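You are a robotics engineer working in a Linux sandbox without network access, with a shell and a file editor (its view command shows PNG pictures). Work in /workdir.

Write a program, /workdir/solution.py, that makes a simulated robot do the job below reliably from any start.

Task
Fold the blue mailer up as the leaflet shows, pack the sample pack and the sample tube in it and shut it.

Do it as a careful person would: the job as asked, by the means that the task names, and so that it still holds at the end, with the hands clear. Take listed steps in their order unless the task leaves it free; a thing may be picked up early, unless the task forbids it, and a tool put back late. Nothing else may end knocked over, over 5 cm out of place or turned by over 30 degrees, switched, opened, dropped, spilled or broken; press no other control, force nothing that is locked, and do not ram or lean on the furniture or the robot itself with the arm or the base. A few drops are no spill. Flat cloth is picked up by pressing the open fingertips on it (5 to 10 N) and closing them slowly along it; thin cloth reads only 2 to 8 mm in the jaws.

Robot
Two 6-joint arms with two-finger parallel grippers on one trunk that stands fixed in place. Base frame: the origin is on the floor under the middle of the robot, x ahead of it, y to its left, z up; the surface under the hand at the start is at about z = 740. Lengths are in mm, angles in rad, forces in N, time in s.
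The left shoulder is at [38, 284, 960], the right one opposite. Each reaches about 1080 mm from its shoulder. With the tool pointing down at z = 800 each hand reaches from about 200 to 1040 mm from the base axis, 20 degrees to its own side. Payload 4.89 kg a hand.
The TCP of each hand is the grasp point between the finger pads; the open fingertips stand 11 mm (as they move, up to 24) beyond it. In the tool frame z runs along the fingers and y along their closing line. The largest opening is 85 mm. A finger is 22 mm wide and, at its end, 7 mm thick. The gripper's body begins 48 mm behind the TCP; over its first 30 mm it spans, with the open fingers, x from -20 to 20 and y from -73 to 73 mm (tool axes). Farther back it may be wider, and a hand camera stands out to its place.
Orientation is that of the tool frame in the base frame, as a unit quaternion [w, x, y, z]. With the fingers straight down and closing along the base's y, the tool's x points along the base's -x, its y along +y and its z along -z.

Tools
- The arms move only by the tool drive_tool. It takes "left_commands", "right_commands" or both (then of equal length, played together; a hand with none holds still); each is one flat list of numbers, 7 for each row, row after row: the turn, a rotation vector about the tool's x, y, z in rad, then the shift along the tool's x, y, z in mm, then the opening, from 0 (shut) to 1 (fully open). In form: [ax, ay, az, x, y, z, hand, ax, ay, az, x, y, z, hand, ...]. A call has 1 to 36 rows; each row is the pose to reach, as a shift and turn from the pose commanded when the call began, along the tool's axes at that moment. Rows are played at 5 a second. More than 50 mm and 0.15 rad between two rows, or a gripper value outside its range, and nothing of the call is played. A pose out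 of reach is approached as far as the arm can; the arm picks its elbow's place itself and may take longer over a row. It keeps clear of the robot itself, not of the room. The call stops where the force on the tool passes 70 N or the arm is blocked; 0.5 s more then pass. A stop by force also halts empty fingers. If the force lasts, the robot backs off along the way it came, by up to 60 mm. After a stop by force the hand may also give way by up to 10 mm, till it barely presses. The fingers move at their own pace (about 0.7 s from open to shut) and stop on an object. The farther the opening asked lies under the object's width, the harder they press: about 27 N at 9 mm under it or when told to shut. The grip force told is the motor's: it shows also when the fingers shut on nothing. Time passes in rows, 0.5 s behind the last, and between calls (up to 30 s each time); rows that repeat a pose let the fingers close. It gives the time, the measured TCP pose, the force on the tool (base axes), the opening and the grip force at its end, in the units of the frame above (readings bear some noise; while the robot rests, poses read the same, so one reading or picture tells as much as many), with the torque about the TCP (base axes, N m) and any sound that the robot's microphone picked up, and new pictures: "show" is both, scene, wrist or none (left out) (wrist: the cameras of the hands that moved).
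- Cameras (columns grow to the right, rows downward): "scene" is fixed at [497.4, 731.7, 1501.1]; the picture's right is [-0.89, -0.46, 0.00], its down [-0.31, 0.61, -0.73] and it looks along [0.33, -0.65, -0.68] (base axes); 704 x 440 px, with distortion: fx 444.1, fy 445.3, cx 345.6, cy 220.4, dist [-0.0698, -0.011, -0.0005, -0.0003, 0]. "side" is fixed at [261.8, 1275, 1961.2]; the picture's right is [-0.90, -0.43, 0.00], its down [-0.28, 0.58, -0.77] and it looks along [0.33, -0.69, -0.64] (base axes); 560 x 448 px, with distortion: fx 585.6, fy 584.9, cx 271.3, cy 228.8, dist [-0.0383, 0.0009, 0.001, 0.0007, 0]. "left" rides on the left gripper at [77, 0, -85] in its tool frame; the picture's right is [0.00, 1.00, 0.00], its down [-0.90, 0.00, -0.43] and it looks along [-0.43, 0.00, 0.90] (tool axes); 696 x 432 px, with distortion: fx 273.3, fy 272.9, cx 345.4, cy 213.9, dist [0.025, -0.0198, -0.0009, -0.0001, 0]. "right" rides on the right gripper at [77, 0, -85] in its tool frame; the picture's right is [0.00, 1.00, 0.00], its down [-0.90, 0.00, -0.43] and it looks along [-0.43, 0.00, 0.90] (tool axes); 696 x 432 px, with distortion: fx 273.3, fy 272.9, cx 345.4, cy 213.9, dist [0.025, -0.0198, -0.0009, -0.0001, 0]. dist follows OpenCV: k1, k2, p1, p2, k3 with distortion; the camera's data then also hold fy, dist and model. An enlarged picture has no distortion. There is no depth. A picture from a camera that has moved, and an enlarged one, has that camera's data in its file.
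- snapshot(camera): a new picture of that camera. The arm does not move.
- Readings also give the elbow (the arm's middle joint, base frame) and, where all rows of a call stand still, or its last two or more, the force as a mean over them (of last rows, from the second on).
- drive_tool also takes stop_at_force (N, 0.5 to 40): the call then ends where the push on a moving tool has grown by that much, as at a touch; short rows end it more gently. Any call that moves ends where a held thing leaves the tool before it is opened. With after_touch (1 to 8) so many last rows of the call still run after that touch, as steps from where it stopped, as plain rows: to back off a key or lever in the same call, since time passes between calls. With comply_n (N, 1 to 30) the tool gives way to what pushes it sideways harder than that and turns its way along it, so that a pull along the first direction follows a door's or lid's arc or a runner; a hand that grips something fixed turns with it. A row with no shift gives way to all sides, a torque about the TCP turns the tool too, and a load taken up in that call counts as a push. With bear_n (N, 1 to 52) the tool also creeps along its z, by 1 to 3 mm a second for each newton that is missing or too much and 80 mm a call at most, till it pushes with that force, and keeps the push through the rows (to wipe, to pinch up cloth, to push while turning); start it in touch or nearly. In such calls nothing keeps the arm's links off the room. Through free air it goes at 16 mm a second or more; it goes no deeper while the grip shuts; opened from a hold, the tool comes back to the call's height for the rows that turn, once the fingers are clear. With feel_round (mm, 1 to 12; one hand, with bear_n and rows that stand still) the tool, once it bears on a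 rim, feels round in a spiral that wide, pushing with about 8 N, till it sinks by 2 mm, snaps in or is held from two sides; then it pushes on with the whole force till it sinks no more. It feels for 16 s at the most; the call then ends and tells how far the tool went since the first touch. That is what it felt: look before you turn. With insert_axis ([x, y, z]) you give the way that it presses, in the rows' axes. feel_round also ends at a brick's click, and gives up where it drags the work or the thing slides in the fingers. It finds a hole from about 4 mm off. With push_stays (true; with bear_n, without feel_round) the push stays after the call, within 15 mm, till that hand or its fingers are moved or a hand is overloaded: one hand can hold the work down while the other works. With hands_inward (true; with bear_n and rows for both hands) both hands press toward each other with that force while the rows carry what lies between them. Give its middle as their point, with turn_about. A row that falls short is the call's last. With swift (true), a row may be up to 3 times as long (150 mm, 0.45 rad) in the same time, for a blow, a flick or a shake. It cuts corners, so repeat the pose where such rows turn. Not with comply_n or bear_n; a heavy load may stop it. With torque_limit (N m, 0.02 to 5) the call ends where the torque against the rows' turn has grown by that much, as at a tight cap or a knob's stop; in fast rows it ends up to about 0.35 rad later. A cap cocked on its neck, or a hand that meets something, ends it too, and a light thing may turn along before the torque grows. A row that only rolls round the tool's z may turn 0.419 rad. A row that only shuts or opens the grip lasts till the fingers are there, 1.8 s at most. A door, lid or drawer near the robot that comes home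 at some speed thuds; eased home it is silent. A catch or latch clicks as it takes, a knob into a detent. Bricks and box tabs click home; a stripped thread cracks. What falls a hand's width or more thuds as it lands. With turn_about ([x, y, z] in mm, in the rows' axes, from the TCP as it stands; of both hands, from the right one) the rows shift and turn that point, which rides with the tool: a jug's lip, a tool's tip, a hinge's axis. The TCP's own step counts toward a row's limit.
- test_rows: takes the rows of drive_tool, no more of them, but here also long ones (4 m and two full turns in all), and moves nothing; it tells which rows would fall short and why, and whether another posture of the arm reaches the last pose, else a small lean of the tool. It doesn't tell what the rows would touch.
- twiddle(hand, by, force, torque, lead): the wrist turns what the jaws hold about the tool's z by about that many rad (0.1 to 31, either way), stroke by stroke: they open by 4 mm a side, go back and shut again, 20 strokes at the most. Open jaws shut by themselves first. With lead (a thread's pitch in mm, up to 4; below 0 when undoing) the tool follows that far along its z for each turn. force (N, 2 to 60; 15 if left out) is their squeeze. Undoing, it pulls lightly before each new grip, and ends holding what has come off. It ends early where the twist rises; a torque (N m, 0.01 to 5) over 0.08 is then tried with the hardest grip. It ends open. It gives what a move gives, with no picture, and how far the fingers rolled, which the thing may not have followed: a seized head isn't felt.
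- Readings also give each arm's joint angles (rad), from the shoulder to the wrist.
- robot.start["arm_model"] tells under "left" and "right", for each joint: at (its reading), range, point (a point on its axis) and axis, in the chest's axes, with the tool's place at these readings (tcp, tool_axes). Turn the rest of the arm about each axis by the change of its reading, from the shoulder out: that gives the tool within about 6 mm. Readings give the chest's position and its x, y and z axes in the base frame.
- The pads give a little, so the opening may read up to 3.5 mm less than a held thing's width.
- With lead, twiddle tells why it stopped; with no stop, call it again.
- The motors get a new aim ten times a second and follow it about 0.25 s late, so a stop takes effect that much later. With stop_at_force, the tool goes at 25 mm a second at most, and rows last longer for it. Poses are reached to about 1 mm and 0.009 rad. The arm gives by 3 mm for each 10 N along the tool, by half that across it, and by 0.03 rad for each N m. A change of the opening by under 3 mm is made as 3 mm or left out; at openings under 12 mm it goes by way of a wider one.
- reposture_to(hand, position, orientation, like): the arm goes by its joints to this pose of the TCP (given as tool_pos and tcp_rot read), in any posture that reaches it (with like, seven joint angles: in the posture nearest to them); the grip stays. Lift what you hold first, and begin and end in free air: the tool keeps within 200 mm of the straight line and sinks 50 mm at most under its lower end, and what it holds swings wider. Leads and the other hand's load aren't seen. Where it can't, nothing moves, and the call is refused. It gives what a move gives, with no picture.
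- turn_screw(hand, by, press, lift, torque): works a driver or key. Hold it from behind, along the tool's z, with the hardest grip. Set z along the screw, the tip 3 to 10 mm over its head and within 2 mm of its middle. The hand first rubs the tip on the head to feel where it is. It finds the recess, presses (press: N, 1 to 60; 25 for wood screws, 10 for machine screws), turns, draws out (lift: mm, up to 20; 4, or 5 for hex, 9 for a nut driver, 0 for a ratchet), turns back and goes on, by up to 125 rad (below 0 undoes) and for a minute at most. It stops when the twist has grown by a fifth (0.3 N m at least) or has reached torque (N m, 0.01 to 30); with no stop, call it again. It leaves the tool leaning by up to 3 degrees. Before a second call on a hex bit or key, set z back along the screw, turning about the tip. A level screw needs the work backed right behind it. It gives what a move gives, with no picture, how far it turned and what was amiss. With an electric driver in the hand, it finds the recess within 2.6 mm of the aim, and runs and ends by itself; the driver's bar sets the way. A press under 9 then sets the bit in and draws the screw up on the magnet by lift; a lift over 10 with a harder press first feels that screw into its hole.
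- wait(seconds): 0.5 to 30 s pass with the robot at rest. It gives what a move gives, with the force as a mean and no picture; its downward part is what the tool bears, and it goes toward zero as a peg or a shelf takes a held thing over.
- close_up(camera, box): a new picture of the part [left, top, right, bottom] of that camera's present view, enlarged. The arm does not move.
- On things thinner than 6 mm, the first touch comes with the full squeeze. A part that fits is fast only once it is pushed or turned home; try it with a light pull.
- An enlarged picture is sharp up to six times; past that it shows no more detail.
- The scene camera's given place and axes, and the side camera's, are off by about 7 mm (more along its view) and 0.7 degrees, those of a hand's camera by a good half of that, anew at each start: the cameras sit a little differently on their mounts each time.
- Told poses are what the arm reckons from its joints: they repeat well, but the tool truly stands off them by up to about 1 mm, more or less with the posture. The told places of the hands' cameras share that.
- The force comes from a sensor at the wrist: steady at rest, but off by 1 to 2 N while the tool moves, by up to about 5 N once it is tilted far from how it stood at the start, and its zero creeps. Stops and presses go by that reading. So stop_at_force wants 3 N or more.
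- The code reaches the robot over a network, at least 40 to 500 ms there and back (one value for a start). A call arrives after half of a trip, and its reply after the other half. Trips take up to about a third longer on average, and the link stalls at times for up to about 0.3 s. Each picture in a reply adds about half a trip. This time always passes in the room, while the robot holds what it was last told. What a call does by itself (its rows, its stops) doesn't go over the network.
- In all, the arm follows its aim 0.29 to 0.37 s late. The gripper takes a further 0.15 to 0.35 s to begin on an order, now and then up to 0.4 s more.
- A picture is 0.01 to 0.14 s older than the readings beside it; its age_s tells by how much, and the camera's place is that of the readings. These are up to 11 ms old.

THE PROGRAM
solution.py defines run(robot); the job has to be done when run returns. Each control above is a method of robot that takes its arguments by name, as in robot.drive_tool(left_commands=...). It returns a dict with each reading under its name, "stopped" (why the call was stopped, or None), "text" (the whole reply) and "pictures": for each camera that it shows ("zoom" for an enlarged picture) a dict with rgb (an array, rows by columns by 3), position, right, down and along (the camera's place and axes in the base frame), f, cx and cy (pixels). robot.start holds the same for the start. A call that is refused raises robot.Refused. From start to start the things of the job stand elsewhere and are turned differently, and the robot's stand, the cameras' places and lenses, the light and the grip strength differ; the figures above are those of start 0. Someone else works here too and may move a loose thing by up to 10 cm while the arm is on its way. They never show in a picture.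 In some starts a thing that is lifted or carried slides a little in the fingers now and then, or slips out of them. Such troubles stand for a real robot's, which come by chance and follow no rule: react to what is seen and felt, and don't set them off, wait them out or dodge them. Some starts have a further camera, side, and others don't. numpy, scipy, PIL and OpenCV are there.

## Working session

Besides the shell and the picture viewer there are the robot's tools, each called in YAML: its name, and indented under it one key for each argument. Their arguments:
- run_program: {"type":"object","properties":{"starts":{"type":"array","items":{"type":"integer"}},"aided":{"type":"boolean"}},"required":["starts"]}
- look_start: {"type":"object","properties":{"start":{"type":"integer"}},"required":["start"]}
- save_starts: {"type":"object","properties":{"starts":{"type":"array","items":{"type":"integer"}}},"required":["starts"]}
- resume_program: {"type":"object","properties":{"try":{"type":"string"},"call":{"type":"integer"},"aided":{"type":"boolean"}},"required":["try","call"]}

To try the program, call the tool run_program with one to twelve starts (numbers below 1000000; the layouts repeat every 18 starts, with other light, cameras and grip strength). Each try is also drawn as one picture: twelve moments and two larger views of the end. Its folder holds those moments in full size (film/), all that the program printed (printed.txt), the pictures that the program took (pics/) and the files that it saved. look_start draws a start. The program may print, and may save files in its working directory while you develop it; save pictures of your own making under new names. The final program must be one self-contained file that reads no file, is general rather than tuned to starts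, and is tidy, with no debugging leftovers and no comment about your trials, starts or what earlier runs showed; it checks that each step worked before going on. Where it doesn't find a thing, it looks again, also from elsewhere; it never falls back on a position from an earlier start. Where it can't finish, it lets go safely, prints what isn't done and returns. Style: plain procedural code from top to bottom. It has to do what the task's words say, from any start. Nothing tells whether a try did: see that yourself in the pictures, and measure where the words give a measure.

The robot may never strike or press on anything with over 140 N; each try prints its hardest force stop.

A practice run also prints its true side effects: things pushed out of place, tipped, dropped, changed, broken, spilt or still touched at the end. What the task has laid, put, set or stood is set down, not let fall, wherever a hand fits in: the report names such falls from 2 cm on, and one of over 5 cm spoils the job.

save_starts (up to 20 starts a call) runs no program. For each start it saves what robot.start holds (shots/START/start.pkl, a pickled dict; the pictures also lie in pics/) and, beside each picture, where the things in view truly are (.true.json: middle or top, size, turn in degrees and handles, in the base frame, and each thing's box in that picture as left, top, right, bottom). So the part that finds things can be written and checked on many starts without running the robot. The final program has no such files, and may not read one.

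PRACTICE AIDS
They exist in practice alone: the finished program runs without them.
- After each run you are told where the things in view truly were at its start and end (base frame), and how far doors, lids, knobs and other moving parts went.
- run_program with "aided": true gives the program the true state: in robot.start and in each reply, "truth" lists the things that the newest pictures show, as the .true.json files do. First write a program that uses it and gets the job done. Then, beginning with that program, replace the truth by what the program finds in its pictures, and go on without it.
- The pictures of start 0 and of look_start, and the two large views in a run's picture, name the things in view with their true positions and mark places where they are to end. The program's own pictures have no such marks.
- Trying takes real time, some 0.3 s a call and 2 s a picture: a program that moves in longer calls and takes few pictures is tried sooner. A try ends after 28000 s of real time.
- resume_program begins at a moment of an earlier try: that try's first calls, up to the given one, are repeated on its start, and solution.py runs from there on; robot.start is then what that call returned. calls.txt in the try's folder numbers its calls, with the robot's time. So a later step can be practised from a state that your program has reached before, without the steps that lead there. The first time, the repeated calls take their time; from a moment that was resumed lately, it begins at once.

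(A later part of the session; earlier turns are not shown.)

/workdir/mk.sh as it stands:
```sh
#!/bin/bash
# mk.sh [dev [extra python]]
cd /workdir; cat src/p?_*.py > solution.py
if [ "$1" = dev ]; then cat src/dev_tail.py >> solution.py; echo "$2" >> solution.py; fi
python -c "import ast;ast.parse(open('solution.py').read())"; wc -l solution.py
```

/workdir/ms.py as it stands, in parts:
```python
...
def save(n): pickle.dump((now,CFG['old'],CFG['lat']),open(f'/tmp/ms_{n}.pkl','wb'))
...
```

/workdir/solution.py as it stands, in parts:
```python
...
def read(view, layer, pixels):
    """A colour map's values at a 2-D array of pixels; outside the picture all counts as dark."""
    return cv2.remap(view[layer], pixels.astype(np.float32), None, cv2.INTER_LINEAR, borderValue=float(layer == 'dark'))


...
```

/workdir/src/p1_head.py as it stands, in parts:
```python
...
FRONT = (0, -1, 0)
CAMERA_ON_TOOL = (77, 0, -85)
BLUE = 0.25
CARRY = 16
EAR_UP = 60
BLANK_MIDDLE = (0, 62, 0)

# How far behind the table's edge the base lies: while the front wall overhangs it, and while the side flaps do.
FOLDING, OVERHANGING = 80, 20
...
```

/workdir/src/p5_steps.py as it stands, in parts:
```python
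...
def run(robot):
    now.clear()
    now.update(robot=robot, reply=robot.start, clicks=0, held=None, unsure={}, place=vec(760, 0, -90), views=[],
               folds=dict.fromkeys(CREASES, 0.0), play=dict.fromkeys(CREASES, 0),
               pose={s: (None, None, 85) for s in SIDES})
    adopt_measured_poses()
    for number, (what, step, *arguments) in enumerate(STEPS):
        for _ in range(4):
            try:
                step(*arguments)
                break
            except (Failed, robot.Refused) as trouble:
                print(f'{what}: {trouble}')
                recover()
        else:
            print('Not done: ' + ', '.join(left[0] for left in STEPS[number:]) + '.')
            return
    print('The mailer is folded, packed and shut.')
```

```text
The mailer is folded, packed and shut.

start 111: the program ran to its end; ended at 603 s after 213 calls; force stops 0; side effects: none; picture: runs/036_start111/film.png
truly, at the start (base frame, mm): blue mailer middle [759.0, 23.0, 741.0], turned -63.0 degrees; sample pack middle [705.0, 383.0, 749.0], turned -156.0 degrees; blue mailer inside top [762.0, 25.0, 743.0], turned -63.0 degrees; sample tube middle [782.0, -297.0, 748.0], turned 141.0 degrees; blue mailer left inner wall middle [666.0, 205.0, 741.0], turned to 0.0 degrees (shut 90.0, open 0.0); blue mailer left wall top middle [682.0, 174.0, 741.0], turned to 0.0 degrees (shut 90.0, open 0.0); blue mailer left outer wall middle [698.0, 143.0, 741.0], turned to 0.0 degrees (shut 90.0, open 0.0); blue mailer left back ear middle [783.0, 178.0, 741.0], turned to 0.0 degrees (shut 90.0, open 0.0); blue mailer left lid wing middle [872.0, 209.0, 741.0], turned to 0.0 degrees (shut 90.0, open 0.0); blue mailer left front ear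 middle [619.0, 95.0, 741.0], turned to -0.0 degrees (shut 90.0, open 0.0); blue mailer right front ear middle [734.0, -132.0, 741.0], turned to -0.0 degrees (shut 90.0, open 0.0); blue mailer back wall middle [842.0, 65.0, 741.0], turned to -0.0 degrees (shut 90.0, open 0.0); blue mailer lid middle [923.0, 106.0, 741.0], turned to -0.0 degrees (shut 90.0, open 0.0); blue mailer front wall middle [676.0, -19.0, 741.0], turned to 0.0 degrees (shut 90.0, open 0.0); blue mailer right wall top middle [835.0, -129.0, 741.0], turned to 0.0 degrees (shut 90.0, open 0.0); blue mailer right inner wall middle [851.0, -160.0, 741.0], turned to 0.0 degrees (shut 90.0, open 0.0)
truly, at the end (base frame, mm): blue mailer middle [723.0, 2.0, 741.0], turned -89.0 degrees; sample pack middle [710.0, -12.0, 752.0], turned 91.0 degrees; blue mailer inside top [727.0, 2.0, 743.0], turned -89.0 degrees; sample tube middle [757.0, 9.0, 751.0], turned -89.0 degrees; blue mailer left wall top middle [721.0, 102.0, 804.0], turned to 92.3 degrees (shut 90.0, open 0.0); blue mailer right wall top middle [725.0, -98.0, 805.0], turned to 87.7 degrees (shut 90.0, open 0.0); blue mailer right front ear middle [691.0, -99.0, 772.0], turned to 89.5 degrees (shut 90.0, open 0.0); blue mailer left front ear middle [687.0, 101.0, 772.0], turned to 89.5 degrees (shut 90.0, open 0.0); blue mailer left lid wing middle [722.0, 91.0, 779.0], turned to 97.8 degrees (shut 90.0, open 0.0); blue mailer right lid wing middle [725.0, -86.0, 779.0], turned to 99.4 degrees (shut 90.0, open 0.0); blue mailer left outer wall middle [721.0, 106.0, 773.0], turned to 89.6 degrees (shut 90.0, open 0.0); blue mailer right outer wall middle [725.0, -101.0, 773.0], turned to 89.6 degrees (shut 90.0, open 0.0); blue mailer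 right inner wall middle [725.0, -94.0, 774.0], turned to 91.6 degrees (shut 90.0, open 0.0); blue mailer left inner wall middle [721.0, 98.0, 773.0], turned to 87.1 degrees (shut 90.0, open 0.0); blue mailer lid middle [724.0, 2.0, 802.0], turned to 91.0 degrees (shut 90.0, open 0.0); blue mailer front wall middle [661.0, 1.0, 773.0], turned to 89.2 degrees (shut 90.0, open 0.0)
truly, parts that move: blue mailer left inner wall turns from 90 (shut) to 0 (open) degrees: 0 at the start, -1 to 109.6 on the way, 87.1 at the end; blue mailer left wall top turns from 90 (shut) to 0 (open) degrees: 0 at the start, 0 to 98 on the way, 92.3 at the end; blue mailer left outer wall turns from 90 (shut) to 0 (open) degrees: 0 at the start, 0 to 90.4 on the way, 89.6 at the end; blue mailer left back ear turns from 90 (shut) to 0 (open) degrees: 0 at the start, -20.9 to 158.3 on the way, 89.6 at the end; blue mailer left lid wing turns from 90 (shut) to 0 (open) degrees: 0 at the start, 0 to 169 on the way, 97.8 at the end; blue mailer left front ear turns from 90 (shut) to 0 (open) degrees: -0 at the start, -24.4 to 160.3 on the way, 89.5 at the end; blue mailer right front ear turns from 90 (shut) to 0 (open) degrees: -0 at the start, -24.4 to 162.2 on the way, 89.5 at the end; blue mailer back wall turns from 90 (shut) to 0 (open) degrees: -0 at the start, -0 to 143.8 on the way, 91.2 at the end
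The mailer is folded, packed and shut.
```

```bash
cd /workdir
cp solution.py final_036.py; cat > fin.py <<'E'
import glob,sys,os
from PIL import Image,ImageDraw
runs=sorted(glob.glob(f'runs/{sys.argv[1]}_start*'))
W,H=232,170; cols=6
o=Image.new('RGB',(cols*W,(len(runs)+2)//3*H))
for i,r in enumerate(runs):
    P=sorted(glob.glob(r+'/pics/*_right.png'))
    for j,p in enumerate((P[-3],P[-1])):
        m=Image.open(p).crop((190,40,530,290)).resize((W,H)); ImageDraw.Draw(m).text((3,3),r.split('start')[1],fill=(255,0,0)); o.paste(m,((i%3*2+j)*W,i//3*H))
o.save('pics/fin.png')
E
python fin.py 036; ls runs/036_start105 runs/036_start105/film; tail -75 runs/036_start105/calls.txt | cut -c1-130 | head -64
```

```text
runs/036_start105:
calls.txt
film
film.png
pics
printed.txt
solution.py

runs/036_start105/film:
00_0s.png
01_29s.png
02_59s.png
03_85s.png
04_118s.png
05_154s.png
06_216s.png
07_268s.png
08_336s.png
09_423s.png
10_525s.png
11_620s.png
172 462.9 s drive_tool
173 466.6 s drive_tool
174 468.1 s drive_tool
175 469.2 s drive_tool
176 470.1 s drive_tool
177 471.6 s drive_tool
178 473.5 s drive_tool
179 476.1 s drive_tool
180 477.2 s wait
181 478.3 s drive_tool
182 480.5 s drive_tool
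183 485.1 s drive_tool
184 486.9 s drive_tool
185 488.4 s drive_tool
186 491.4 s drive_tool
187 493.7 s drive_tool
188 498.0 s drive_tool
189 499.6 s drive_tool
190 501.0 s drive_tool
191 502.8 s drive_tool
192 504.5 s drive_tool
193 505.6 s wait
194 506.8 s drive_tool
195 512.4 s drive_tool
196 514.0 s drive_tool
197 515.7 s drive_tool
198 518.2 s drive_tool
199 521.6 s drive_tool
200 523.2 s drive_tool
201 524.6 s drive_tool
202 526.4 s drive_tool
203 529.0 s drive_tool
204 530.1 s wait
205 531.2 s drive_tool
206 533.9 s drive_tool
207 535.3 s drive_tool
208 537.0 s drive_tool
209 539.4 s drive_tool
210 543.1 s drive_tool
211 544.7 s drive_tool
212 546.1 s drive_tool
213 547.9 s drive_tool
214 550.4 s drive_tool
215 551.5 s wait
216 552.7 s drive_tool
217 554.0 s drive_tool
218 558.5 s drive_tool
219 560.2 s drive_tool
220 561.7 s drive_tool
221 564.5 s drive_tool
222 566.8 s drive_tool
223 570.2 s drive_tool
224 571.6 s drive_tool
225 572.7 s drive_tool
226 574.8 s drive_tool
227 578.0 s drive_tool
228 579.9 s drive_tool
229 581.4 s drive_tool
230 582.6 s drive_tool
231 585.6 s drive_tool
232 591.6 s drive_tool
233 593.0 s drive_tool
234 594.5 s drive_tool
235 595.6 s drive_tool
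```

View /workdir/pics/fin.png

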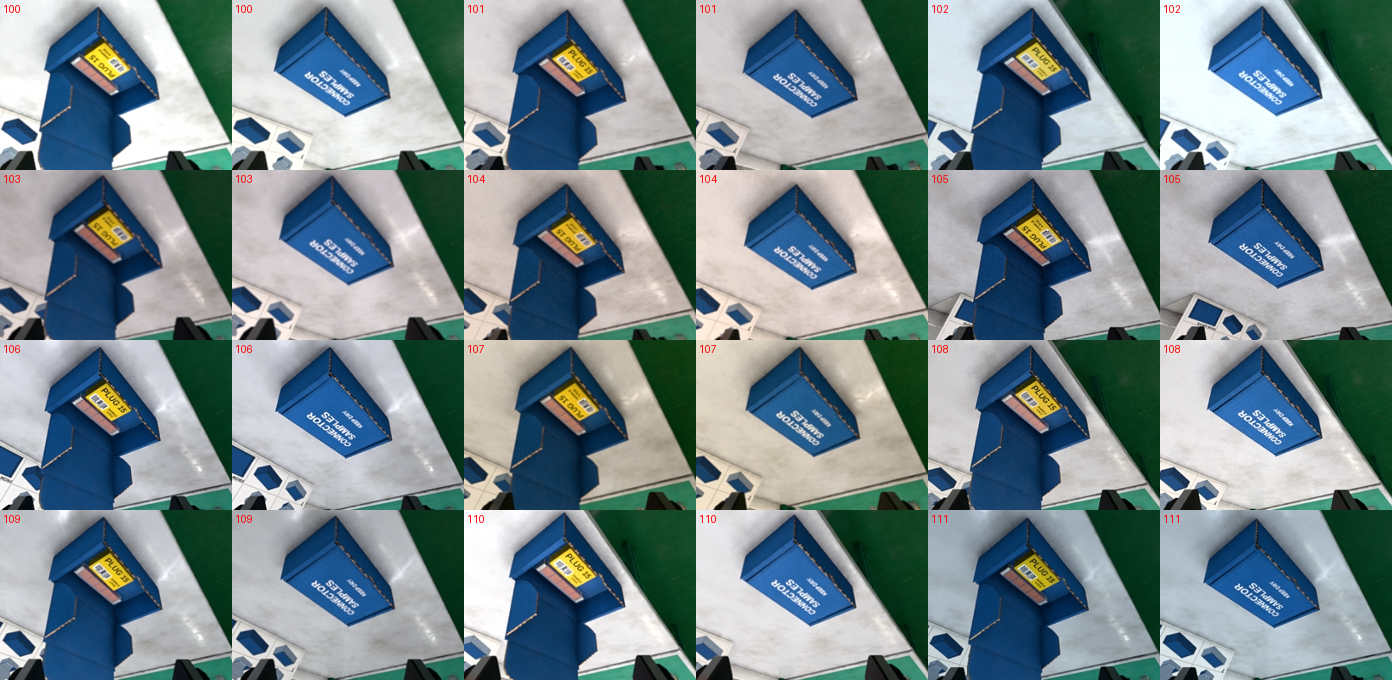

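View /workdir/runs/036_start105/film.png

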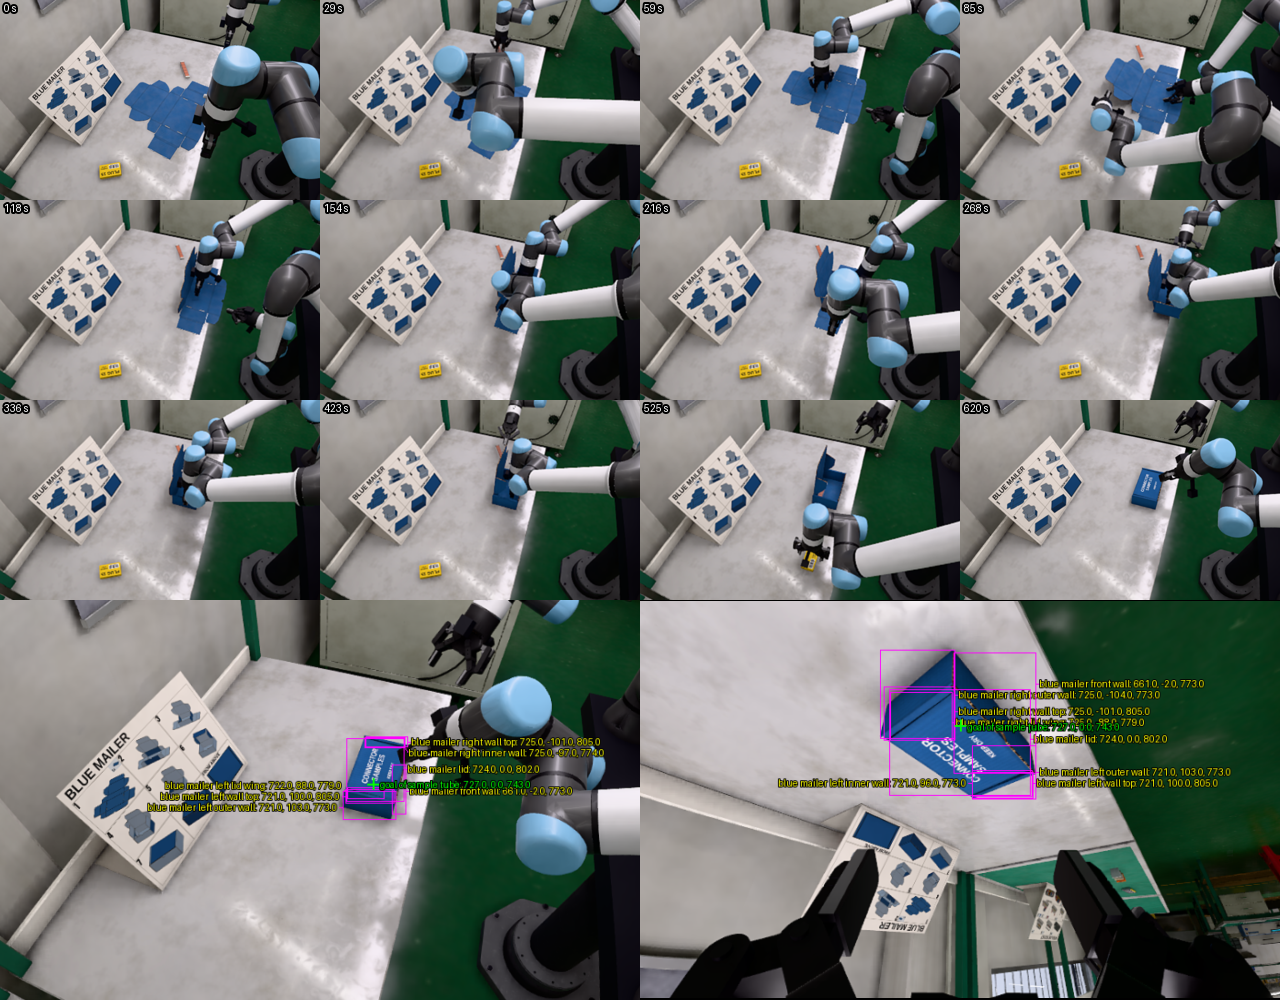

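```bash
cd /workdir && for r in runs/03[145]_*; do grep -H -A3 "pick_up" $r/log.txt | grep -E "pick_up.* (pack|tube)\[" | grep -E "w(8[0-9]|5[0-9])\.[0-9] r.*w|w" | grep -E ", 74[89], " | cut -c1-140; done | head -30; grep -h -B2 "TROUBLE.*slipped" runs/03[145]_*/log.txt | cut -c1-200
```

```text
runs/031_start38/log.txt:  158 427.4 pick_up:666  tube[764, -339, 749, -49, 0] | l[-1,-1,-1]w85.2 r[0,0,0]w26.0
runs/034_start43/log.txt:  171 494.3 pick_up:681  pack[855, 415, 749, -140, 0] | l[-1,0,0]w80.0 r[1,1,0]w85.2
runs/034_start43/log.txt:  172 495.9 pick_up:701  pack[853, 423, 749, -140, 0] | l[0,-1,0]w80.0 r[1,0,0]w85.2
runs/034_start47/log.txt:  170 491.9 pick_up:681  pack[819, 259, 749, 166, 0] | l[0,0,0]w80.4 r[0,0,0]w85.1
runs/034_start47/log.txt:  171 493.5 pick_up:701  pack[815, 233, 749, 168, 0] | l[0,0,0]w80.4 r[0,0,1]w85.1
runs/034_start49/log.txt:  6 24.5 pick_up:681  tube[733, -307, 748, -114, 0] | l[0,0,-1]w85.1 r[0,0,0]w54.0
runs/034_start51/log.txt:  167 453.7 pick_up:681  tube[888, -253, 748, 119, 0] | l[-1,0,-2]w84.8 r[0,0,0]w54.3
runs/034_start51/log.txt:  168 455.1 pick_up:701  tube[903, -232, 748, 120, 0] | l[-1,0,-2]w84.8 r[0,0,0]w54.3
runs/035_start55/log.txt:  166 451.0 pick_up:682  pack[721, 428, 749, 167, 0] | l[1,0,1]w80.6 r[0,0,0]w85.1
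runs/035_start55/log.txt:  167 452.5 pick_up:702  pack[735, 463, 749, 168, 0] | l[0,0,1]w80.6 r[1,0,0]w85.1
  169 505.0 pack:760  | l[1,1,2]w85.2 r[0,0,0]w20.4
ITEM sample tube None ([638.0, -239.0, 748.0], -89.0)
TROUBLE the sample tube slipped out of the fingers
--
  186 487.0 pack:760  | l[0,0,0]w46.9 r[0,1,0]w85.1
ITEM sample pack None ([706.0, 558.0, 749.0], 136.0)
TROUBLE the sample pack slipped out of the fingers
--
  173 490.1 pack:760  | l[-1,0,2]w85.2 r[0,0,0]w19.2
ITEM sample tube None ([634.0, -233.0, 748.0], 85.0)
TROUBLE the sample tube slipped out of the fingers
--
  200 551.6 pack:760  | l[-1,0,-1]w47.6 r[1,0,0]w85.2
ITEM sample pack None ([893.0, 362.0, 749.0], 38.0)
TROUBLE the sample pack slipped out of the fingers
--
  180 509.9 carry:669  tube[749, -320, 764, 1, 0] | l[0,0,0]w85.1 r[0,0,0]w26.0
  181 512.5 carry:669  tube[725, -321, 748, 49, 0] | l[0,0,0]w85.1 r[-1,-1,0]w20.5 stopped in row 10 (right hand): the held thing left the tool; the commanded pose is now th
TROUBLE the sample tube slipped out of the fingers
```

```bash
cd /workdir && python - <<'E'
s=open('src/p5_steps.py').read()
a="""        for _ in range(4):
            try:
                step(*arguments)"""
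assert s.count(a)==1
open('src/p5_steps.py','w').write(s.replace(a,a.replace('range(4)','range(ATTEMPTS)')))
h=open('src/p1_head.py').read()
a="""CAMERA_ON_TOOL = (77, 0, -85)
BLUE = 0.25
CARRY = 16
EAR_UP = 60
BLANK_MIDDLE = (0, 62, 0)
"""
assert a in h
open('src/p1_head.py','w').write(h.replace(a,"""CAMERA_ON_TOOL = (77, 0, -85)
BLANK_MIDDLE = (0, 62, 0)
BLUE = 0.25     # the least purity of the mailer's colour
CARRY = 16      # how high things are carried over bare table
EAR_UP = 60     # the least angle at which an ear counts as folded in
ATTEMPTS = 6    # at each step of the job
"""))
E
./mk.sh && diff final_036.py solution.py
```

```text
1301 solution.py
22,24d21
< BLUE = 0.25
< CARRY = 16
< EAR_UP = 60
25a23,26
> BLUE = 0.25     # the least purity of the mailer's colour
> CARRY = 16      # how high things are carried over bare table
> EAR_UP = 60     # the least angle at which an ear counts as folded in
> ATTEMPTS = 6    # at each step of the job
1290c1291
<         for _ in range(4):
---
>         for _ in range(ATTEMPTS):
```

run_program:
  starts: [112,113,114,115,116,117,118,120,122,123,125,126]

```text
start 112: the program ran to its end; ended at 633 s after 220 calls; force stops 0; side effects: none; picture: runs/037_start112/film.png
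truly, at the start (base frame, mm): blue mailer middle [820.0, 30.0, 741.0], turned 32.0 degrees; sample pack middle [808.0, 428.0, 749.0], turned -172.0 degrees; blue mailer inside top [818.0, 33.0, 743.0], turned 32.0 degrees; sample tube middle [747.0, -313.0, 748.0], turned -56.0 degrees; blue mailer tuck flap middle [676.0, 261.0, 741.0], turned to -0.0 degrees (shut 90.0, open 0.0); blue mailer left lid wing middle [624.0, 126.0, 741.0], turned to 0.0 degrees (shut 90.0, open 0.0); blue mailer lid middle [722.0, 186.0, 741.0], turned to -0.0 degrees (shut 90.0, open 0.0); blue mailer left inner wall middle [647.0, -78.0, 741.0], turned to 0.0 degrees (shut 90.0, open 0.0); blue mailer right lid wing middle [820.0, 248.0, 741.0], turned to 0.0 degrees (shut 90.0, open 0.0); blue mailer left wall top middle [676.0, -60.0, 741.0], turned to 0.0 degrees (shut 90.0, open 0.0); blue mailer left front ear middle [761.0, -116.0, 741.0], turned to -0.0 degrees (shut 90.0, open 0.0); blue mailer left outer wall middle [705.0, -42.0, 741.0], turned to 0.0 degrees (shut 90.0, open 0.0); blue mailer left back ear middle [663.0, 40.0, 741.0], turned to 0.0 degrees (shut 90.0, open 0.0); blue mailer back wall middle [771.0, 109.0, 741.0], turned to -0.0 degrees (shut 90.0, open 0.0); blue mailer right back ear middle [880.0, 175.0, 741.0], turned to 0.0 degrees (shut 90.0, open 0.0); blue mailer front wall middle [869.0, -49.0, 741.0], turned to 0.0 degrees (shut 90.0, open 0.0)
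truly, at the end (base frame, mm): blue mailer middle [721.0, -1.0, 741.0], turned -90.0 degrees; sample pack middle [708.0, -15.0, 752.0], turned 90.0 degrees; blue mailer inside top [725.0, -1.0, 743.0], turned -90.0 degrees; sample tube middle [755.0, 6.0, 751.0], turned -89.0 degrees; blue mailer left wall top middle [721.0, 100.0, 804.0], turned to 90.4 degrees (shut 90.0, open 0.0); blue mailer right wall top middle [722.0, -101.0, 805.0], turned to 88.5 degrees (shut 90.0, open 0.0); blue mailer left front ear middle [687.0, 99.0, 772.0], turned to 89.5 degrees (shut 90.0, open 0.0); blue mailer right front ear middle [688.0, -101.0, 772.0], turned to 89.5 degrees (shut 90.0, open 0.0); blue mailer left lid wing middle [721.0, 89.0, 779.0], turned to 96.7 degrees (shut 90.0, open 0.0); blue mailer right lid wing middle [722.0, -89.0, 779.0], turned to 98.0 degrees (shut 90.0, open 0.0); blue mailer left outer wall middle [721.0, 103.0, 773.0], turned to 89.6 degrees (shut 90.0, open 0.0); blue mailer right outer wall middle [722.0, -104.0, 773.0], turned to 89.6 degrees (shut 90.0, open 0.0); blue mailer right inner wall middle [722.0, -97.0, 774.0], turned to 90.8 degrees (shut 90.0, open 0.0); blue mailer left inner wall middle [721.0, 96.0, 773.0], turned to 88.9 degrees (shut 90.0, open 0.0); blue mailer lid middle [722.0, -1.0, 802.0], turned to 91.0 degrees (shut 90.0, open 0.0); blue mailer left back ear middle [754.0, 100.0, 771.0], turned to 89.6 degrees (shut 90.0, open 0.0)
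truly, parts that move: blue mailer tuck flap turns from 90 (shut) to 0 (open) degrees: -0 at the start, -0 to 110.6 on the way, 88.6 at the end; blue mailer left lid wing turns from 90 (shut) to 0 (open) degrees: 0 at the start, 0 to 167.7 on the way, 96.7 at the end; blue mailer lid turns from 90 (shut) to 0 (open) degrees: -0 at the start, -10.8 to 91 on the way, 91 at the end; blue mailer left inner wall turns from 90 (shut) to 0 (open) degrees: 0 at the start, -0.8 to 108.6 on the way, 88.9 at the end; blue mailer right lid wing turns from 90 (shut) to 0 (open) degrees: 0 at the start, 0 to 169.3 on the way, 98 at the end; blue mailer left wall top turns from 90 (shut) to 0 (open) degrees: 0 at the start, -0.1 to 99 on the way, 90.4 at the end; blue mailer left front ear turns from 90 (shut) to 0 (open) degrees: -0 at the start, -22.6 to 160.5 on the way, 89.5 at the end; blue mailer left outer wall turns from 90 (shut) to 0 (open) degrees: 0 at the start, -0.1 to 90.4 on the way, 89.6 at the end
The mailer is folded, packed and shut.

start 113: the program ran to its end; ended at 534 s after 203 calls; force stops 0; side effects: none; picture: runs/037_start113/film.png
truly, at the start (base frame, mm): blue mailer middle [718.0, -52.0, 741.0], turned -96.0 degrees; sample pack middle [843.0, 305.0, 749.0], turned -1.0 degrees; blue mailer inside top [722.0, -52.0, 743.0], turned -96.0 degrees; sample tube middle [859.0, -289.0, 748.0], turned 163.0 degrees; blue mailer right inner wall middle [695.0, -255.0, 741.0], turned to 0.0 degrees (shut 90.0, open 0.0); blue mailer right wall top middle [699.0, -221.0, 741.0], turned to 0.0 degrees (shut 90.0, open 0.0); blue mailer right outer wall middle [703.0, -186.0, 741.0], turned to 0.0 degrees (shut 90.0, open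 0.0); blue mailer right front ear middle [612.0, -168.0, 741.0], turned to -0.0 degrees (shut 90.0, open 0.0); blue mailer left front ear middle [641.0, 85.0, 741.0], turned to -0.0 degrees (shut 90.0, open 0.0); blue mailer right back ear middle [795.0, -189.0, 741.0], turned to 0.0 degrees (shut 90.0, open 0.0); blue mailer left inner wall middle [740.0, 151.0, 741.0], turned to 0.0 degrees (shut 90.0, open 0.0); blue mailer left wall top middle [737.0, 117.0, 741.0], turned to 0.0 degrees (shut 90.0, open 0.0); blue mailer left outer wall middle [733.0, 82.0, 741.0], turned to 0.0 degrees (shut 90.0, open 0.0); blue mailer front wall middle [625.0, -41.0, 741.0], turned to 0.0 degrees (shut 90.0, open 0.0); blue mailer right lid wing middle [889.0, -187.0, 741.0], turned to 0.0 degrees (shut 90.0, open 0.0); blue mailer back wall middle [810.0, -62.0, 741.0], turned to -0.0 degrees (shut 90.0, open 0.0)
truly, at the end (base frame, mm): blue mailer middle [722.0, 0.0, 741.0], turned -89.0 degrees; sample pack middle [710.0, -15.0, 752.0], turned -89.0 degrees; blue mailer inside top [726.0, 0.0, 743.0], turned -89.0 degrees; sample tube middle [757.0, 7.0, 751.0], turned -90.0 degrees; blue mailer left wall top middle [721.0, 101.0, 805.0], turned to 88.0 degrees (shut 90.0, open 0.0); blue mailer right wall top middle [724.0, -100.0, 805.0], turned to 87.2 degrees (shut 90.0, open 0.0); blue mailer left front ear middle [686.0, 100.0, 772.0], turned to 89.6 degrees (shut 90.0, open 0.0); blue mailer right front ear middle [690.0, -100.0, 772.0], turned to 89.5 degrees (shut 90.0, open 0.0); blue mailer left lid wing middle [721.0, 89.0, 779.0], turned to 99.3 degrees (shut 90.0, open 0.0); blue mailer right lid wing middle [724.0, -88.0, 779.0], turned to 97.9 degrees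 (shut 90.0, open 0.0); blue mailer left outer wall middle [721.0, 104.0, 773.0], turned to 89.6 degrees (shut 90.0, open 0.0); blue mailer left inner wall middle [721.0, 97.0, 774.0], turned to 91.3 degrees (shut 90.0, open 0.0); blue mailer right outer wall middle [724.0, -103.0, 773.0], turned to 89.6 degrees (shut 90.0, open 0.0); blue mailer right inner wall middle [724.0, -96.0, 774.0], turned to 92.2 degrees (shut 90.0, open 0.0); blue mailer lid middle [723.0, 0.0, 802.0], turned to 91.1 degrees (shut 90.0, open 0.0); blue mailer left back ear middle [754.0, 101.0, 771.0], turned to 89.6 degrees (shut 90.0, open 0.0)
truly, parts that move: blue mailer right inner wall turns from 90 (shut) to 0 (open) degrees: 0 at the start, -0.7 to 108.7 on the way, 92.2 at the end; blue mailer right wall top turns from 90 (shut) to 0 (open) degrees: 0 at the start, 0 to 99.5 on the way, 87.2 at the end; blue mailer right outer wall turns from 90 (shut) to 0 (open) degrees: 0 at the start, 0 to 90.3 on the way, 89.6 at the end; blue mailer right front ear turns from 90 (shut) to 0 (open) degrees: -0 at the start, -25.5 to 159.8 on the way, 89.5 at the end; blue mailer left front ear turns from 90 (shut) to 0 (open) degrees: -0 at the start, -25.5 to 161.3 on the way, 89.6 at the end; blue mailer right back ear turns from 90 (shut) to 0 (open) degrees: 0 at the start, -9.6 to 157.9 on the way, 89.6 at the end; blue mailer left inner wall turns from 90 (shut) to 0 (open) degrees: 0 at the start, -0.7 to 109.6 on the way, 91.3 at the end; blue mailer left wall top turns from 90 (shut) to 0 (open) degrees: 0 at the start, 0 to 98.3 on the way, 88 at the end
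The mailer is folded, packed and shut.

start 114: the program ran to its end; ended at 561 s after 211 calls; force stops 0; side effects: none; picture: runs/037_start114/film.png
truly, at the start (base frame, mm): blue mailer middle [702.0, 147.0, 741.0], turned -75.0 degrees; sample pack middle [741.0, 554.0, 749.0], turned 171.0 degrees; blue mailer inside top [706.0, 148.0, 743.0], turned -75.0 degrees; sample tube middle [762.0, -258.0, 748.0], turned 56.0 degrees; blue mailer right front ear middle [647.0, -1.0, 741.0], turned to -0.0 degrees (shut 90.0, open 0.0); blue mailer right inner wall middle [756.0, -50.0, 741.0], turned to 0.0 degrees (shut 90.0, open 0.0); blue mailer left front ear middle [580.0, 245.0, 741.0], turned to -0.0 degrees (shut 90.0, open 0.0); blue mailer right wall top middle [747.0, -17.0, 741.0], turned to 0.0 degrees (shut 90.0, open 0.0); blue mailer left inner wall middle [648.0, 343.0, 741.0], turned to 0.0 degrees (shut 90.0, open 0.0); blue mailer left wall top middle [657.0, 310.0, 741.0], turned to 0.0 degrees (shut 90.0, open 0.0); blue mailer right outer wall middle [738.0, 16.0, 741.0], turned to 0.0 degrees (shut 90.0, open 0.0); blue mailer left outer wall middle [666.0, 277.0, 741.0], turned to 0.0 degrees (shut 90.0, open 0.0); blue mailer front wall middle [612.0, 122.0, 741.0], turned to 0.0 degrees (shut 90.0, open 0.0); blue mailer left back ear middle [756.0, 294.0, 741.0], turned to 0.0 degrees (shut 90.0, open 0.0); blue mailer right back ear middle [824.0, 48.0, 741.0], turned to 0.0 degrees (shut 90.0, open 0.0); blue mailer back wall middle [792.0, 171.0, 741.0], turned to -0.0 degrees (shut 90.0, open 0.0)
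truly, at the end (base frame, mm): blue mailer middle [719.0, 0.0, 741.0], turned -90.0 degrees; sample pack middle [706.0, -14.0, 752.0], turned 90.0 degrees; blue mailer inside top [723.0, 0.0, 743.0], turned -90.0 degrees; blue mailer left wall top middle [720.0, 100.0, 804.0], turned to 90.8 degrees (shut 90.0, open 0.0); blue mailer right wall top middle [719.0, -100.0, 804.0], turned to 90.7 degrees (shut 90.0, open 0.0); blue mailer left front ear middle [685.0, 100.0, 772.0], turned to 89.5 degrees (shut 90.0, open 0.0); blue mailer right front ear middle [685.0, -100.0, 772.0], turned to 89.5 degrees (shut 90.0, open 0.0); blue mailer left lid wing middle [720.0, 88.0, 779.0], turned to 98.1 degrees (shut 90.0, open 0.0); blue mailer right lid wing middle [720.0, -89.0, 779.0], turned to 97.6 degrees (shut 90.0, open 0.0); blue mailer left outer wall middle [720.0, 103.0, 773.0], turned to 89.6 degrees (shut 90.0, open 0.0); blue mailer right outer wall middle [719.0, -104.0, 773.0], turned to 89.6 degrees (shut 90.0, open 0.0); blue mailer left inner wall middle [720.0, 96.0, 773.0], turned to 88.6 degrees (shut 90.0, open 0.0); blue mailer right inner wall middle [719.0, -97.0, 773.0], turned to 88.6 degrees (shut 90.0, open 0.0); blue mailer lid middle [720.0, 0.0, 802.0], turned to 91.1 degrees (shut 90.0, open 0.0); blue mailer left back ear middle [753.0, 100.0, 771.0], turned to 89.6 degrees (shut 90.0, open 0.0); blue mailer right back ear middle [753.0, -100.0, 771.0], turned to 89.6 degrees (shut 90.0, open 0.0)
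truly, parts that move: blue mailer right front ear turns from 90 (shut) to 0 (open) degrees: -0 at the start, -23.7 to 161.1 on the way, 89.5 at the end; blue mailer right inner wall turns from 90 (shut) to 0 (open) degrees: 0 at the start, -0.7 to 99.1 on the way, 88.6 at the end; blue mailer left front ear turns from 90 (shut) to 0 (open) degrees: -0 at the start, -23.7 to 160.9 on the way, 89.5 at the end; blue mailer right wall top turns from 90 (shut) to 0 (open) degrees: 0 at the start, 0 to 98.4 on the way, 90.7 at the end; blue mailer left inner wall turns from 90 (shut) to 0 (open) degrees: 0 at the start, -0.8 to 99.1 on the way, 88.6 at the end; blue mailer left wall top turns from 90 (shut) to 0 (open) degrees: 0 at the start, 0 to 98.4 on the way, 90.8 at the end; blue mailer right outer wall turns from 90 (shut) to 0 (open) degrees: 0 at the start, 0 to 90.1 on the way, 89.6 at the end; blue mailer left outer wall turns from 90 (shut) to 0 (open) degrees: 0 at the start, 0 to 90.4 on the way, 89.6 at the end
The mailer is folded, packed and shut.

start 115: the program ran to its end; ended at 546 s after 214 calls; force stops 0; side effects: none; picture: runs/037_start115/film.png
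truly, at the start (base frame, mm): blue mailer middle [750.0, -47.0, 741.0], turned -61.0 degrees; sample pack middle [865.0, 358.0, 749.0], turned -140.0 degrees; blue mailer inside top [753.0, -45.0, 743.0], turned -61.0 degrees; sample tube middle [890.0, -383.0, 748.0], turned 91.0 degrees; blue mailer left inner wall middle [650.0, 131.0, 741.0], turned to 0.0 degrees (shut 90.0, open 0.0); blue mailer left wall top middle [667.0, 101.0, 741.0], turned to 0.0 degrees (shut 90.0, open 0.0); blue mailer left outer wall middle [684.0, 71.0, 741.0], turned to 0.0 degrees (shut 90.0, open 0.0); blue mailer left back ear middle [768.0, 109.0, 741.0], turned to 0.0 degrees (shut 90.0, open 0.0); blue mailer left front ear middle [608.0, 19.0, 741.0], turned to -0.0 degrees (shut 90.0, open 0.0); blue mailer left lid wing middle [855.0, 144.0, 741.0], turned to 0.0 degrees (shut 90.0, open 0.0); blue mailer right front ear middle [732.0, -203.0, 741.0], turned to -0.0 degrees (shut 90.0, open 0.0); blue mailer back wall middle [831.0, -1.0, 741.0], turned to -0.0 degrees (shut 90.0, open 0.0); blue mailer front wall middle [669.0, -92.0, 741.0], turned to 0.0 degrees (shut 90.0, open 0.0); blue mailer lid middle [911.0, 43.0, 741.0], turned to -0.0 degrees (shut 90.0, open 0.0); blue mailer right outer wall middle [816.0, -165.0, 741.0], turned to 0.0 degrees (shut 90.0, open 0.0); blue mailer right wall top middle [833.0, -195.0, 741.0], turned to 0.0 degrees (shut 90.0, open 0.0)
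truly, at the end (base frame, mm): blue mailer middle [722.0, 1.0, 741.0], turned -89.0 degrees; sample pack middle [709.0, -15.0, 752.0], turned 91.0 degrees; blue mailer inside top [726.0, 1.0, 743.0], turned -89.0 degrees; sample tube middle [755.0, 4.0, 751.0], turned 91.0 degrees; blue mailer right wall top middle [723.0, -100.0, 804.0], turned to 91.7 degrees (shut 90.0, open 0.0); blue mailer left wall top middle [721.0, 101.0, 804.0], turned to 92.2 degrees (shut 90.0, open 0.0); blue mailer right front ear middle [689.0, -100.0, 772.0], turned to 89.5 degrees (shut 90.0, open 0.0); blue mailer left front ear middle [686.0, 100.0, 772.0], turned to 89.5 degrees (shut 90.0, open 0.0); blue mailer right lid wing middle [723.0, -88.0, 779.0], turned to 97.3 degrees (shut 90.0, open 0.0); blue mailer left lid wing middle [721.0, 90.0, 779.0], turned to 97.8 degrees (shut 90.0, open 0.0); blue mailer right outer wall middle [723.0, -103.0, 773.0], turned to 89.6 degrees (shut 90.0, open 0.0); blue mailer left outer wall middle [721.0, 104.0, 773.0], turned to 89.6 degrees (shut 90.0, open 0.0); blue mailer right inner wall middle [723.0, -96.0, 773.0], turned to 87.7 degrees (shut 90.0, open 0.0); blue mailer left inner wall middle [721.0, 97.0, 773.0], turned to 87.2 degrees (shut 90.0, open 0.0); blue mailer lid middle [722.0, 1.0, 802.0], turned to 91.1 degrees (shut 90.0, open 0.0); blue mailer left back ear middle [754.0, 101.0, 771.0], turned to 89.6 degrees (shut 90.0, open 0.0)
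truly, parts that move: blue mailer left inner wall turns from 90 (shut) to 0 (open) degrees: 0 at the start, -0.7 to 109.3 on the way, 87.2 at the end; blue mailer left wall top turns from 90 (shut) to 0 (open) degrees: 0 at the start, 0 to 98.5 on the way, 92.2 at the end; blue mailer left outer wall turns from 90 (shut) to 0 (open) degrees: 0 at the start, 0 to 90.3 on the way, 89.6 at the end; blue mailer left back ear turns from 90 (shut) to 0 (open) degrees: 0 at the start, -26.1 to 160 on the way, 89.6 at the end; blue mailer left front ear turns from 90 (shut) to 0 (open) degrees: -0 at the start, -22.9 to 158.9 on the way, 89.5 at the end; blue mailer left lid wing turns from 90 (shut) to 0 (open) degrees: 0 at the start, 0 to 170.4 on the way, 97.8 at the end; blue mailer right front ear turns from 90 (shut) to 0 (open) degrees: -0 at the start, -22.9 to 160.8 on the way, 89.5 at the end; blue mailer back wall turns from 90 (shut) to 0 (open) degrees: -0 at the start, -0 to 145.7 on the way, 91.1 at the end
pack the pack: the sample pack slipped out of the fingers
The mailer is folded, packed and shut.

start 116: the program ran to its end; ended at 557 s after 207 calls; force stops 0; side effects: none; picture: runs/037_start116/film.png
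truly, at the start (base frame, mm): blue mailer middle [746.0, -67.0, 741.0], turned -55.0 degrees; sample pack middle [794.0, 280.0, 749.0], turned 130.0 degrees; blue mailer inside top [749.0, -64.0, 743.0], turned -55.0 degrees; sample tube middle [814.0, -353.0, 748.0], turned -37.0 degrees; blue mailer left inner wall middle [629.0, 101.0, 741.0], turned to 0.0 degrees (shut 90.0, open 0.0); blue mailer left wall top middle [649.0, 73.0, 741.0], turned to 0.0 degrees (shut 90.0, open 0.0); blue mailer left back ear middle [748.0, 90.0, 741.0], turned to 0.0 degrees (shut 90.0, open 0.0); blue mailer left outer wall middle [669.0, 44.0, 741.0], turned to 0.0 degrees (shut 90.0, open 0.0); blue mailer left lid wing middle [832.0, 134.0, 741.0], turned to 0.0 degrees (shut 90.0, open 0.0); blue mailer left front ear middle [598.0, -14.0, 741.0], turned to -0.0 degrees (shut 90.0, open 0.0); blue mailer right front ear middle [743.0, -224.0, 741.0], turned to -0.0 degrees (shut 90.0, open 0.0); blue mailer front wall middle [669.0, -119.0, 741.0], turned to 0.0 degrees (shut 90.0, open 0.0); blue mailer back wall middle [822.0, -14.0, 741.0], turned to -0.0 degrees (shut 90.0, open 0.0); blue mailer lid middle [897.0, 38.0, 741.0], turned to -0.0 degrees (shut 90.0, open 0.0); blue mailer tuck flap middle [969.0, 88.0, 741.0], turned to -0.0 degrees (shut 90.0, open 0.0); blue mailer right outer wall middle [823.0, -178.0, 741.0], turned to 0.0 degrees (shut 90.0, open 0.0)
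truly, at the end (base frame, mm): blue mailer middle [722.0, -1.0, 741.0], turned -90.0 degrees; sample pack middle [708.0, -17.0, 752.0], turned 90.0 degrees; blue mailer inside top [726.0, -1.0, 743.0], turned -90.0 degrees; sample tube middle [755.0, 6.0, 751.0], turned 90.0 degrees; blue mailer right wall top middle [723.0, -101.0, 805.0], turned to 89.8 degrees (shut 90.0, open 0.0); blue mailer left wall top middle [721.0, 100.0, 804.0], turned to 92.1 degrees (shut 90.0, open 0.0); blue mailer right front ear middle [688.0, -101.0, 772.0], turned to 89.5 degrees (shut 90.0, open 0.0); blue mailer left front ear middle [687.0, 99.0, 772.0], turned to 89.5 degrees (shut 90.0, open 0.0); blue mailer right lid wing middle [723.0, -89.0, 779.0], turned to 97.6 degrees (shut 90.0, open 0.0); blue mailer left lid wing middle [721.0, 89.0, 779.0], turned to 97.2 degrees (shut 90.0, open 0.0); blue mailer right outer wall middle [723.0, -104.0, 773.0], turned to 89.6 degrees (shut 90.0, open 0.0); blue mailer left outer wall middle [721.0, 103.0, 773.0], turned to 89.6 degrees (shut 90.0, open 0.0); blue mailer right inner wall middle [723.0, -97.0, 774.0], turned to 89.5 degrees (shut 90.0, open 0.0); blue mailer left inner wall middle [721.0, 96.0, 773.0], turned to 87.2 degrees (shut 90.0, open 0.0); blue mailer lid middle [722.0, -1.0, 802.0], turned to 91.0 degrees (shut 90.0, open 0.0); blue mailer right back ear middle [756.0, -100.0, 771.0], turned to 89.6 degrees (shut 90.0, open 0.0)
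truly, parts that move: blue mailer left inner wall turns from 90 (shut) to 0 (open) degrees: 0 at the start, -0.6 to 109.3 on the way, 87.2 at the end; blue mailer left wall top turns from 90 (shut) to 0 (open) degrees: 0 at the start, 0 to 98.5 on the way, 92.1 at the end; blue mailer left back ear turns from 90 (shut) to 0 (open) degrees: 0 at the start, -27.2 to 159.2 on the way, 89.6 at the end; blue mailer left outer wall turns from 90 (shut) to 0 (open) degrees: 0 at the start, 0 to 90.5 on the way, 89.6 at the end; blue mailer left lid wing turns from 90 (shut) to 0 (open) degrees: 0 at the start, 0 to 169 on the way, 97.2 at the end; blue mailer left front ear turns from 90 (shut) to 0 (open) degrees: -0 at the start, -22.7 to 160.2 on the way, 89.5 at the end; blue mailer right front ear turns from 90 (shut) to 0 (open) degrees: -0 at the start, -22.7 to 162.9 on the way, 89.5 at the end; blue mailer front wall turns from 90 (shut) to 0 (open) degrees: 0 at the start, 0 to 144.6 on the way, 89.2 at the end
The mailer is folded, packed and shut.

start 117: the program ran to its end; ended at 597 s after 229 calls; force stops 0; side effects: none; picture: runs/037_start117/film.png
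truly, at the start (base frame, mm): blue mailer middle [726.0, 102.0, 741.0], turned -64.0 degrees; sample pack middle [744.0, 337.0, 749.0], turned 90.0 degrees; blue mailer inside top [730.0, 104.0, 743.0], turned -64.0 degrees; sample tube middle [740.0, -263.0, 748.0], turned 1.0 degrees; blue mailer left inner wall middle [636.0, 285.0, 741.0], turned to 0.0 degrees (shut 90.0, open 0.0); blue mailer left back ear middle [752.0, 257.0, 741.0], turned to 0.0 degrees (shut 90.0, open 0.0); blue mailer left wall top middle [651.0, 255.0, 741.0], turned to 0.0 degrees (shut 90.0, open 0.0); blue mailer left outer wall middle [666.0, 223.0, 741.0], turned to 0.0 degrees (shut 90.0, open 0.0); blue mailer left lid wing middle [841.0, 288.0, 741.0], turned to 0.0 degrees (shut 90.0, open 0.0); blue mailer left front ear middle [587.0, 176.0, 741.0], turned to -0.0 degrees (shut 90.0, open 0.0); blue mailer right front ear middle [700.0, -52.0, 741.0], turned to -0.0 degrees (shut 90.0, open 0.0); blue mailer back wall middle [810.0, 144.0, 741.0], turned to -0.0 degrees (shut 90.0, open 0.0); blue mailer lid middle [891.0, 184.0, 741.0], turned to -0.0 degrees (shut 90.0, open 0.0); blue mailer right inner wall middle [816.0, -81.0, 741.0], turned to 0.0 degrees (shut 90.0, open 0.0); blue mailer right wall top middle [801.0, -50.0, 741.0], turned to 0.0 degrees (shut 90.0, open 0.0); blue mailer tuck flap middle [970.0, 223.0, 741.0], turned to -0.0 degrees (shut 90.0, open 0.0)
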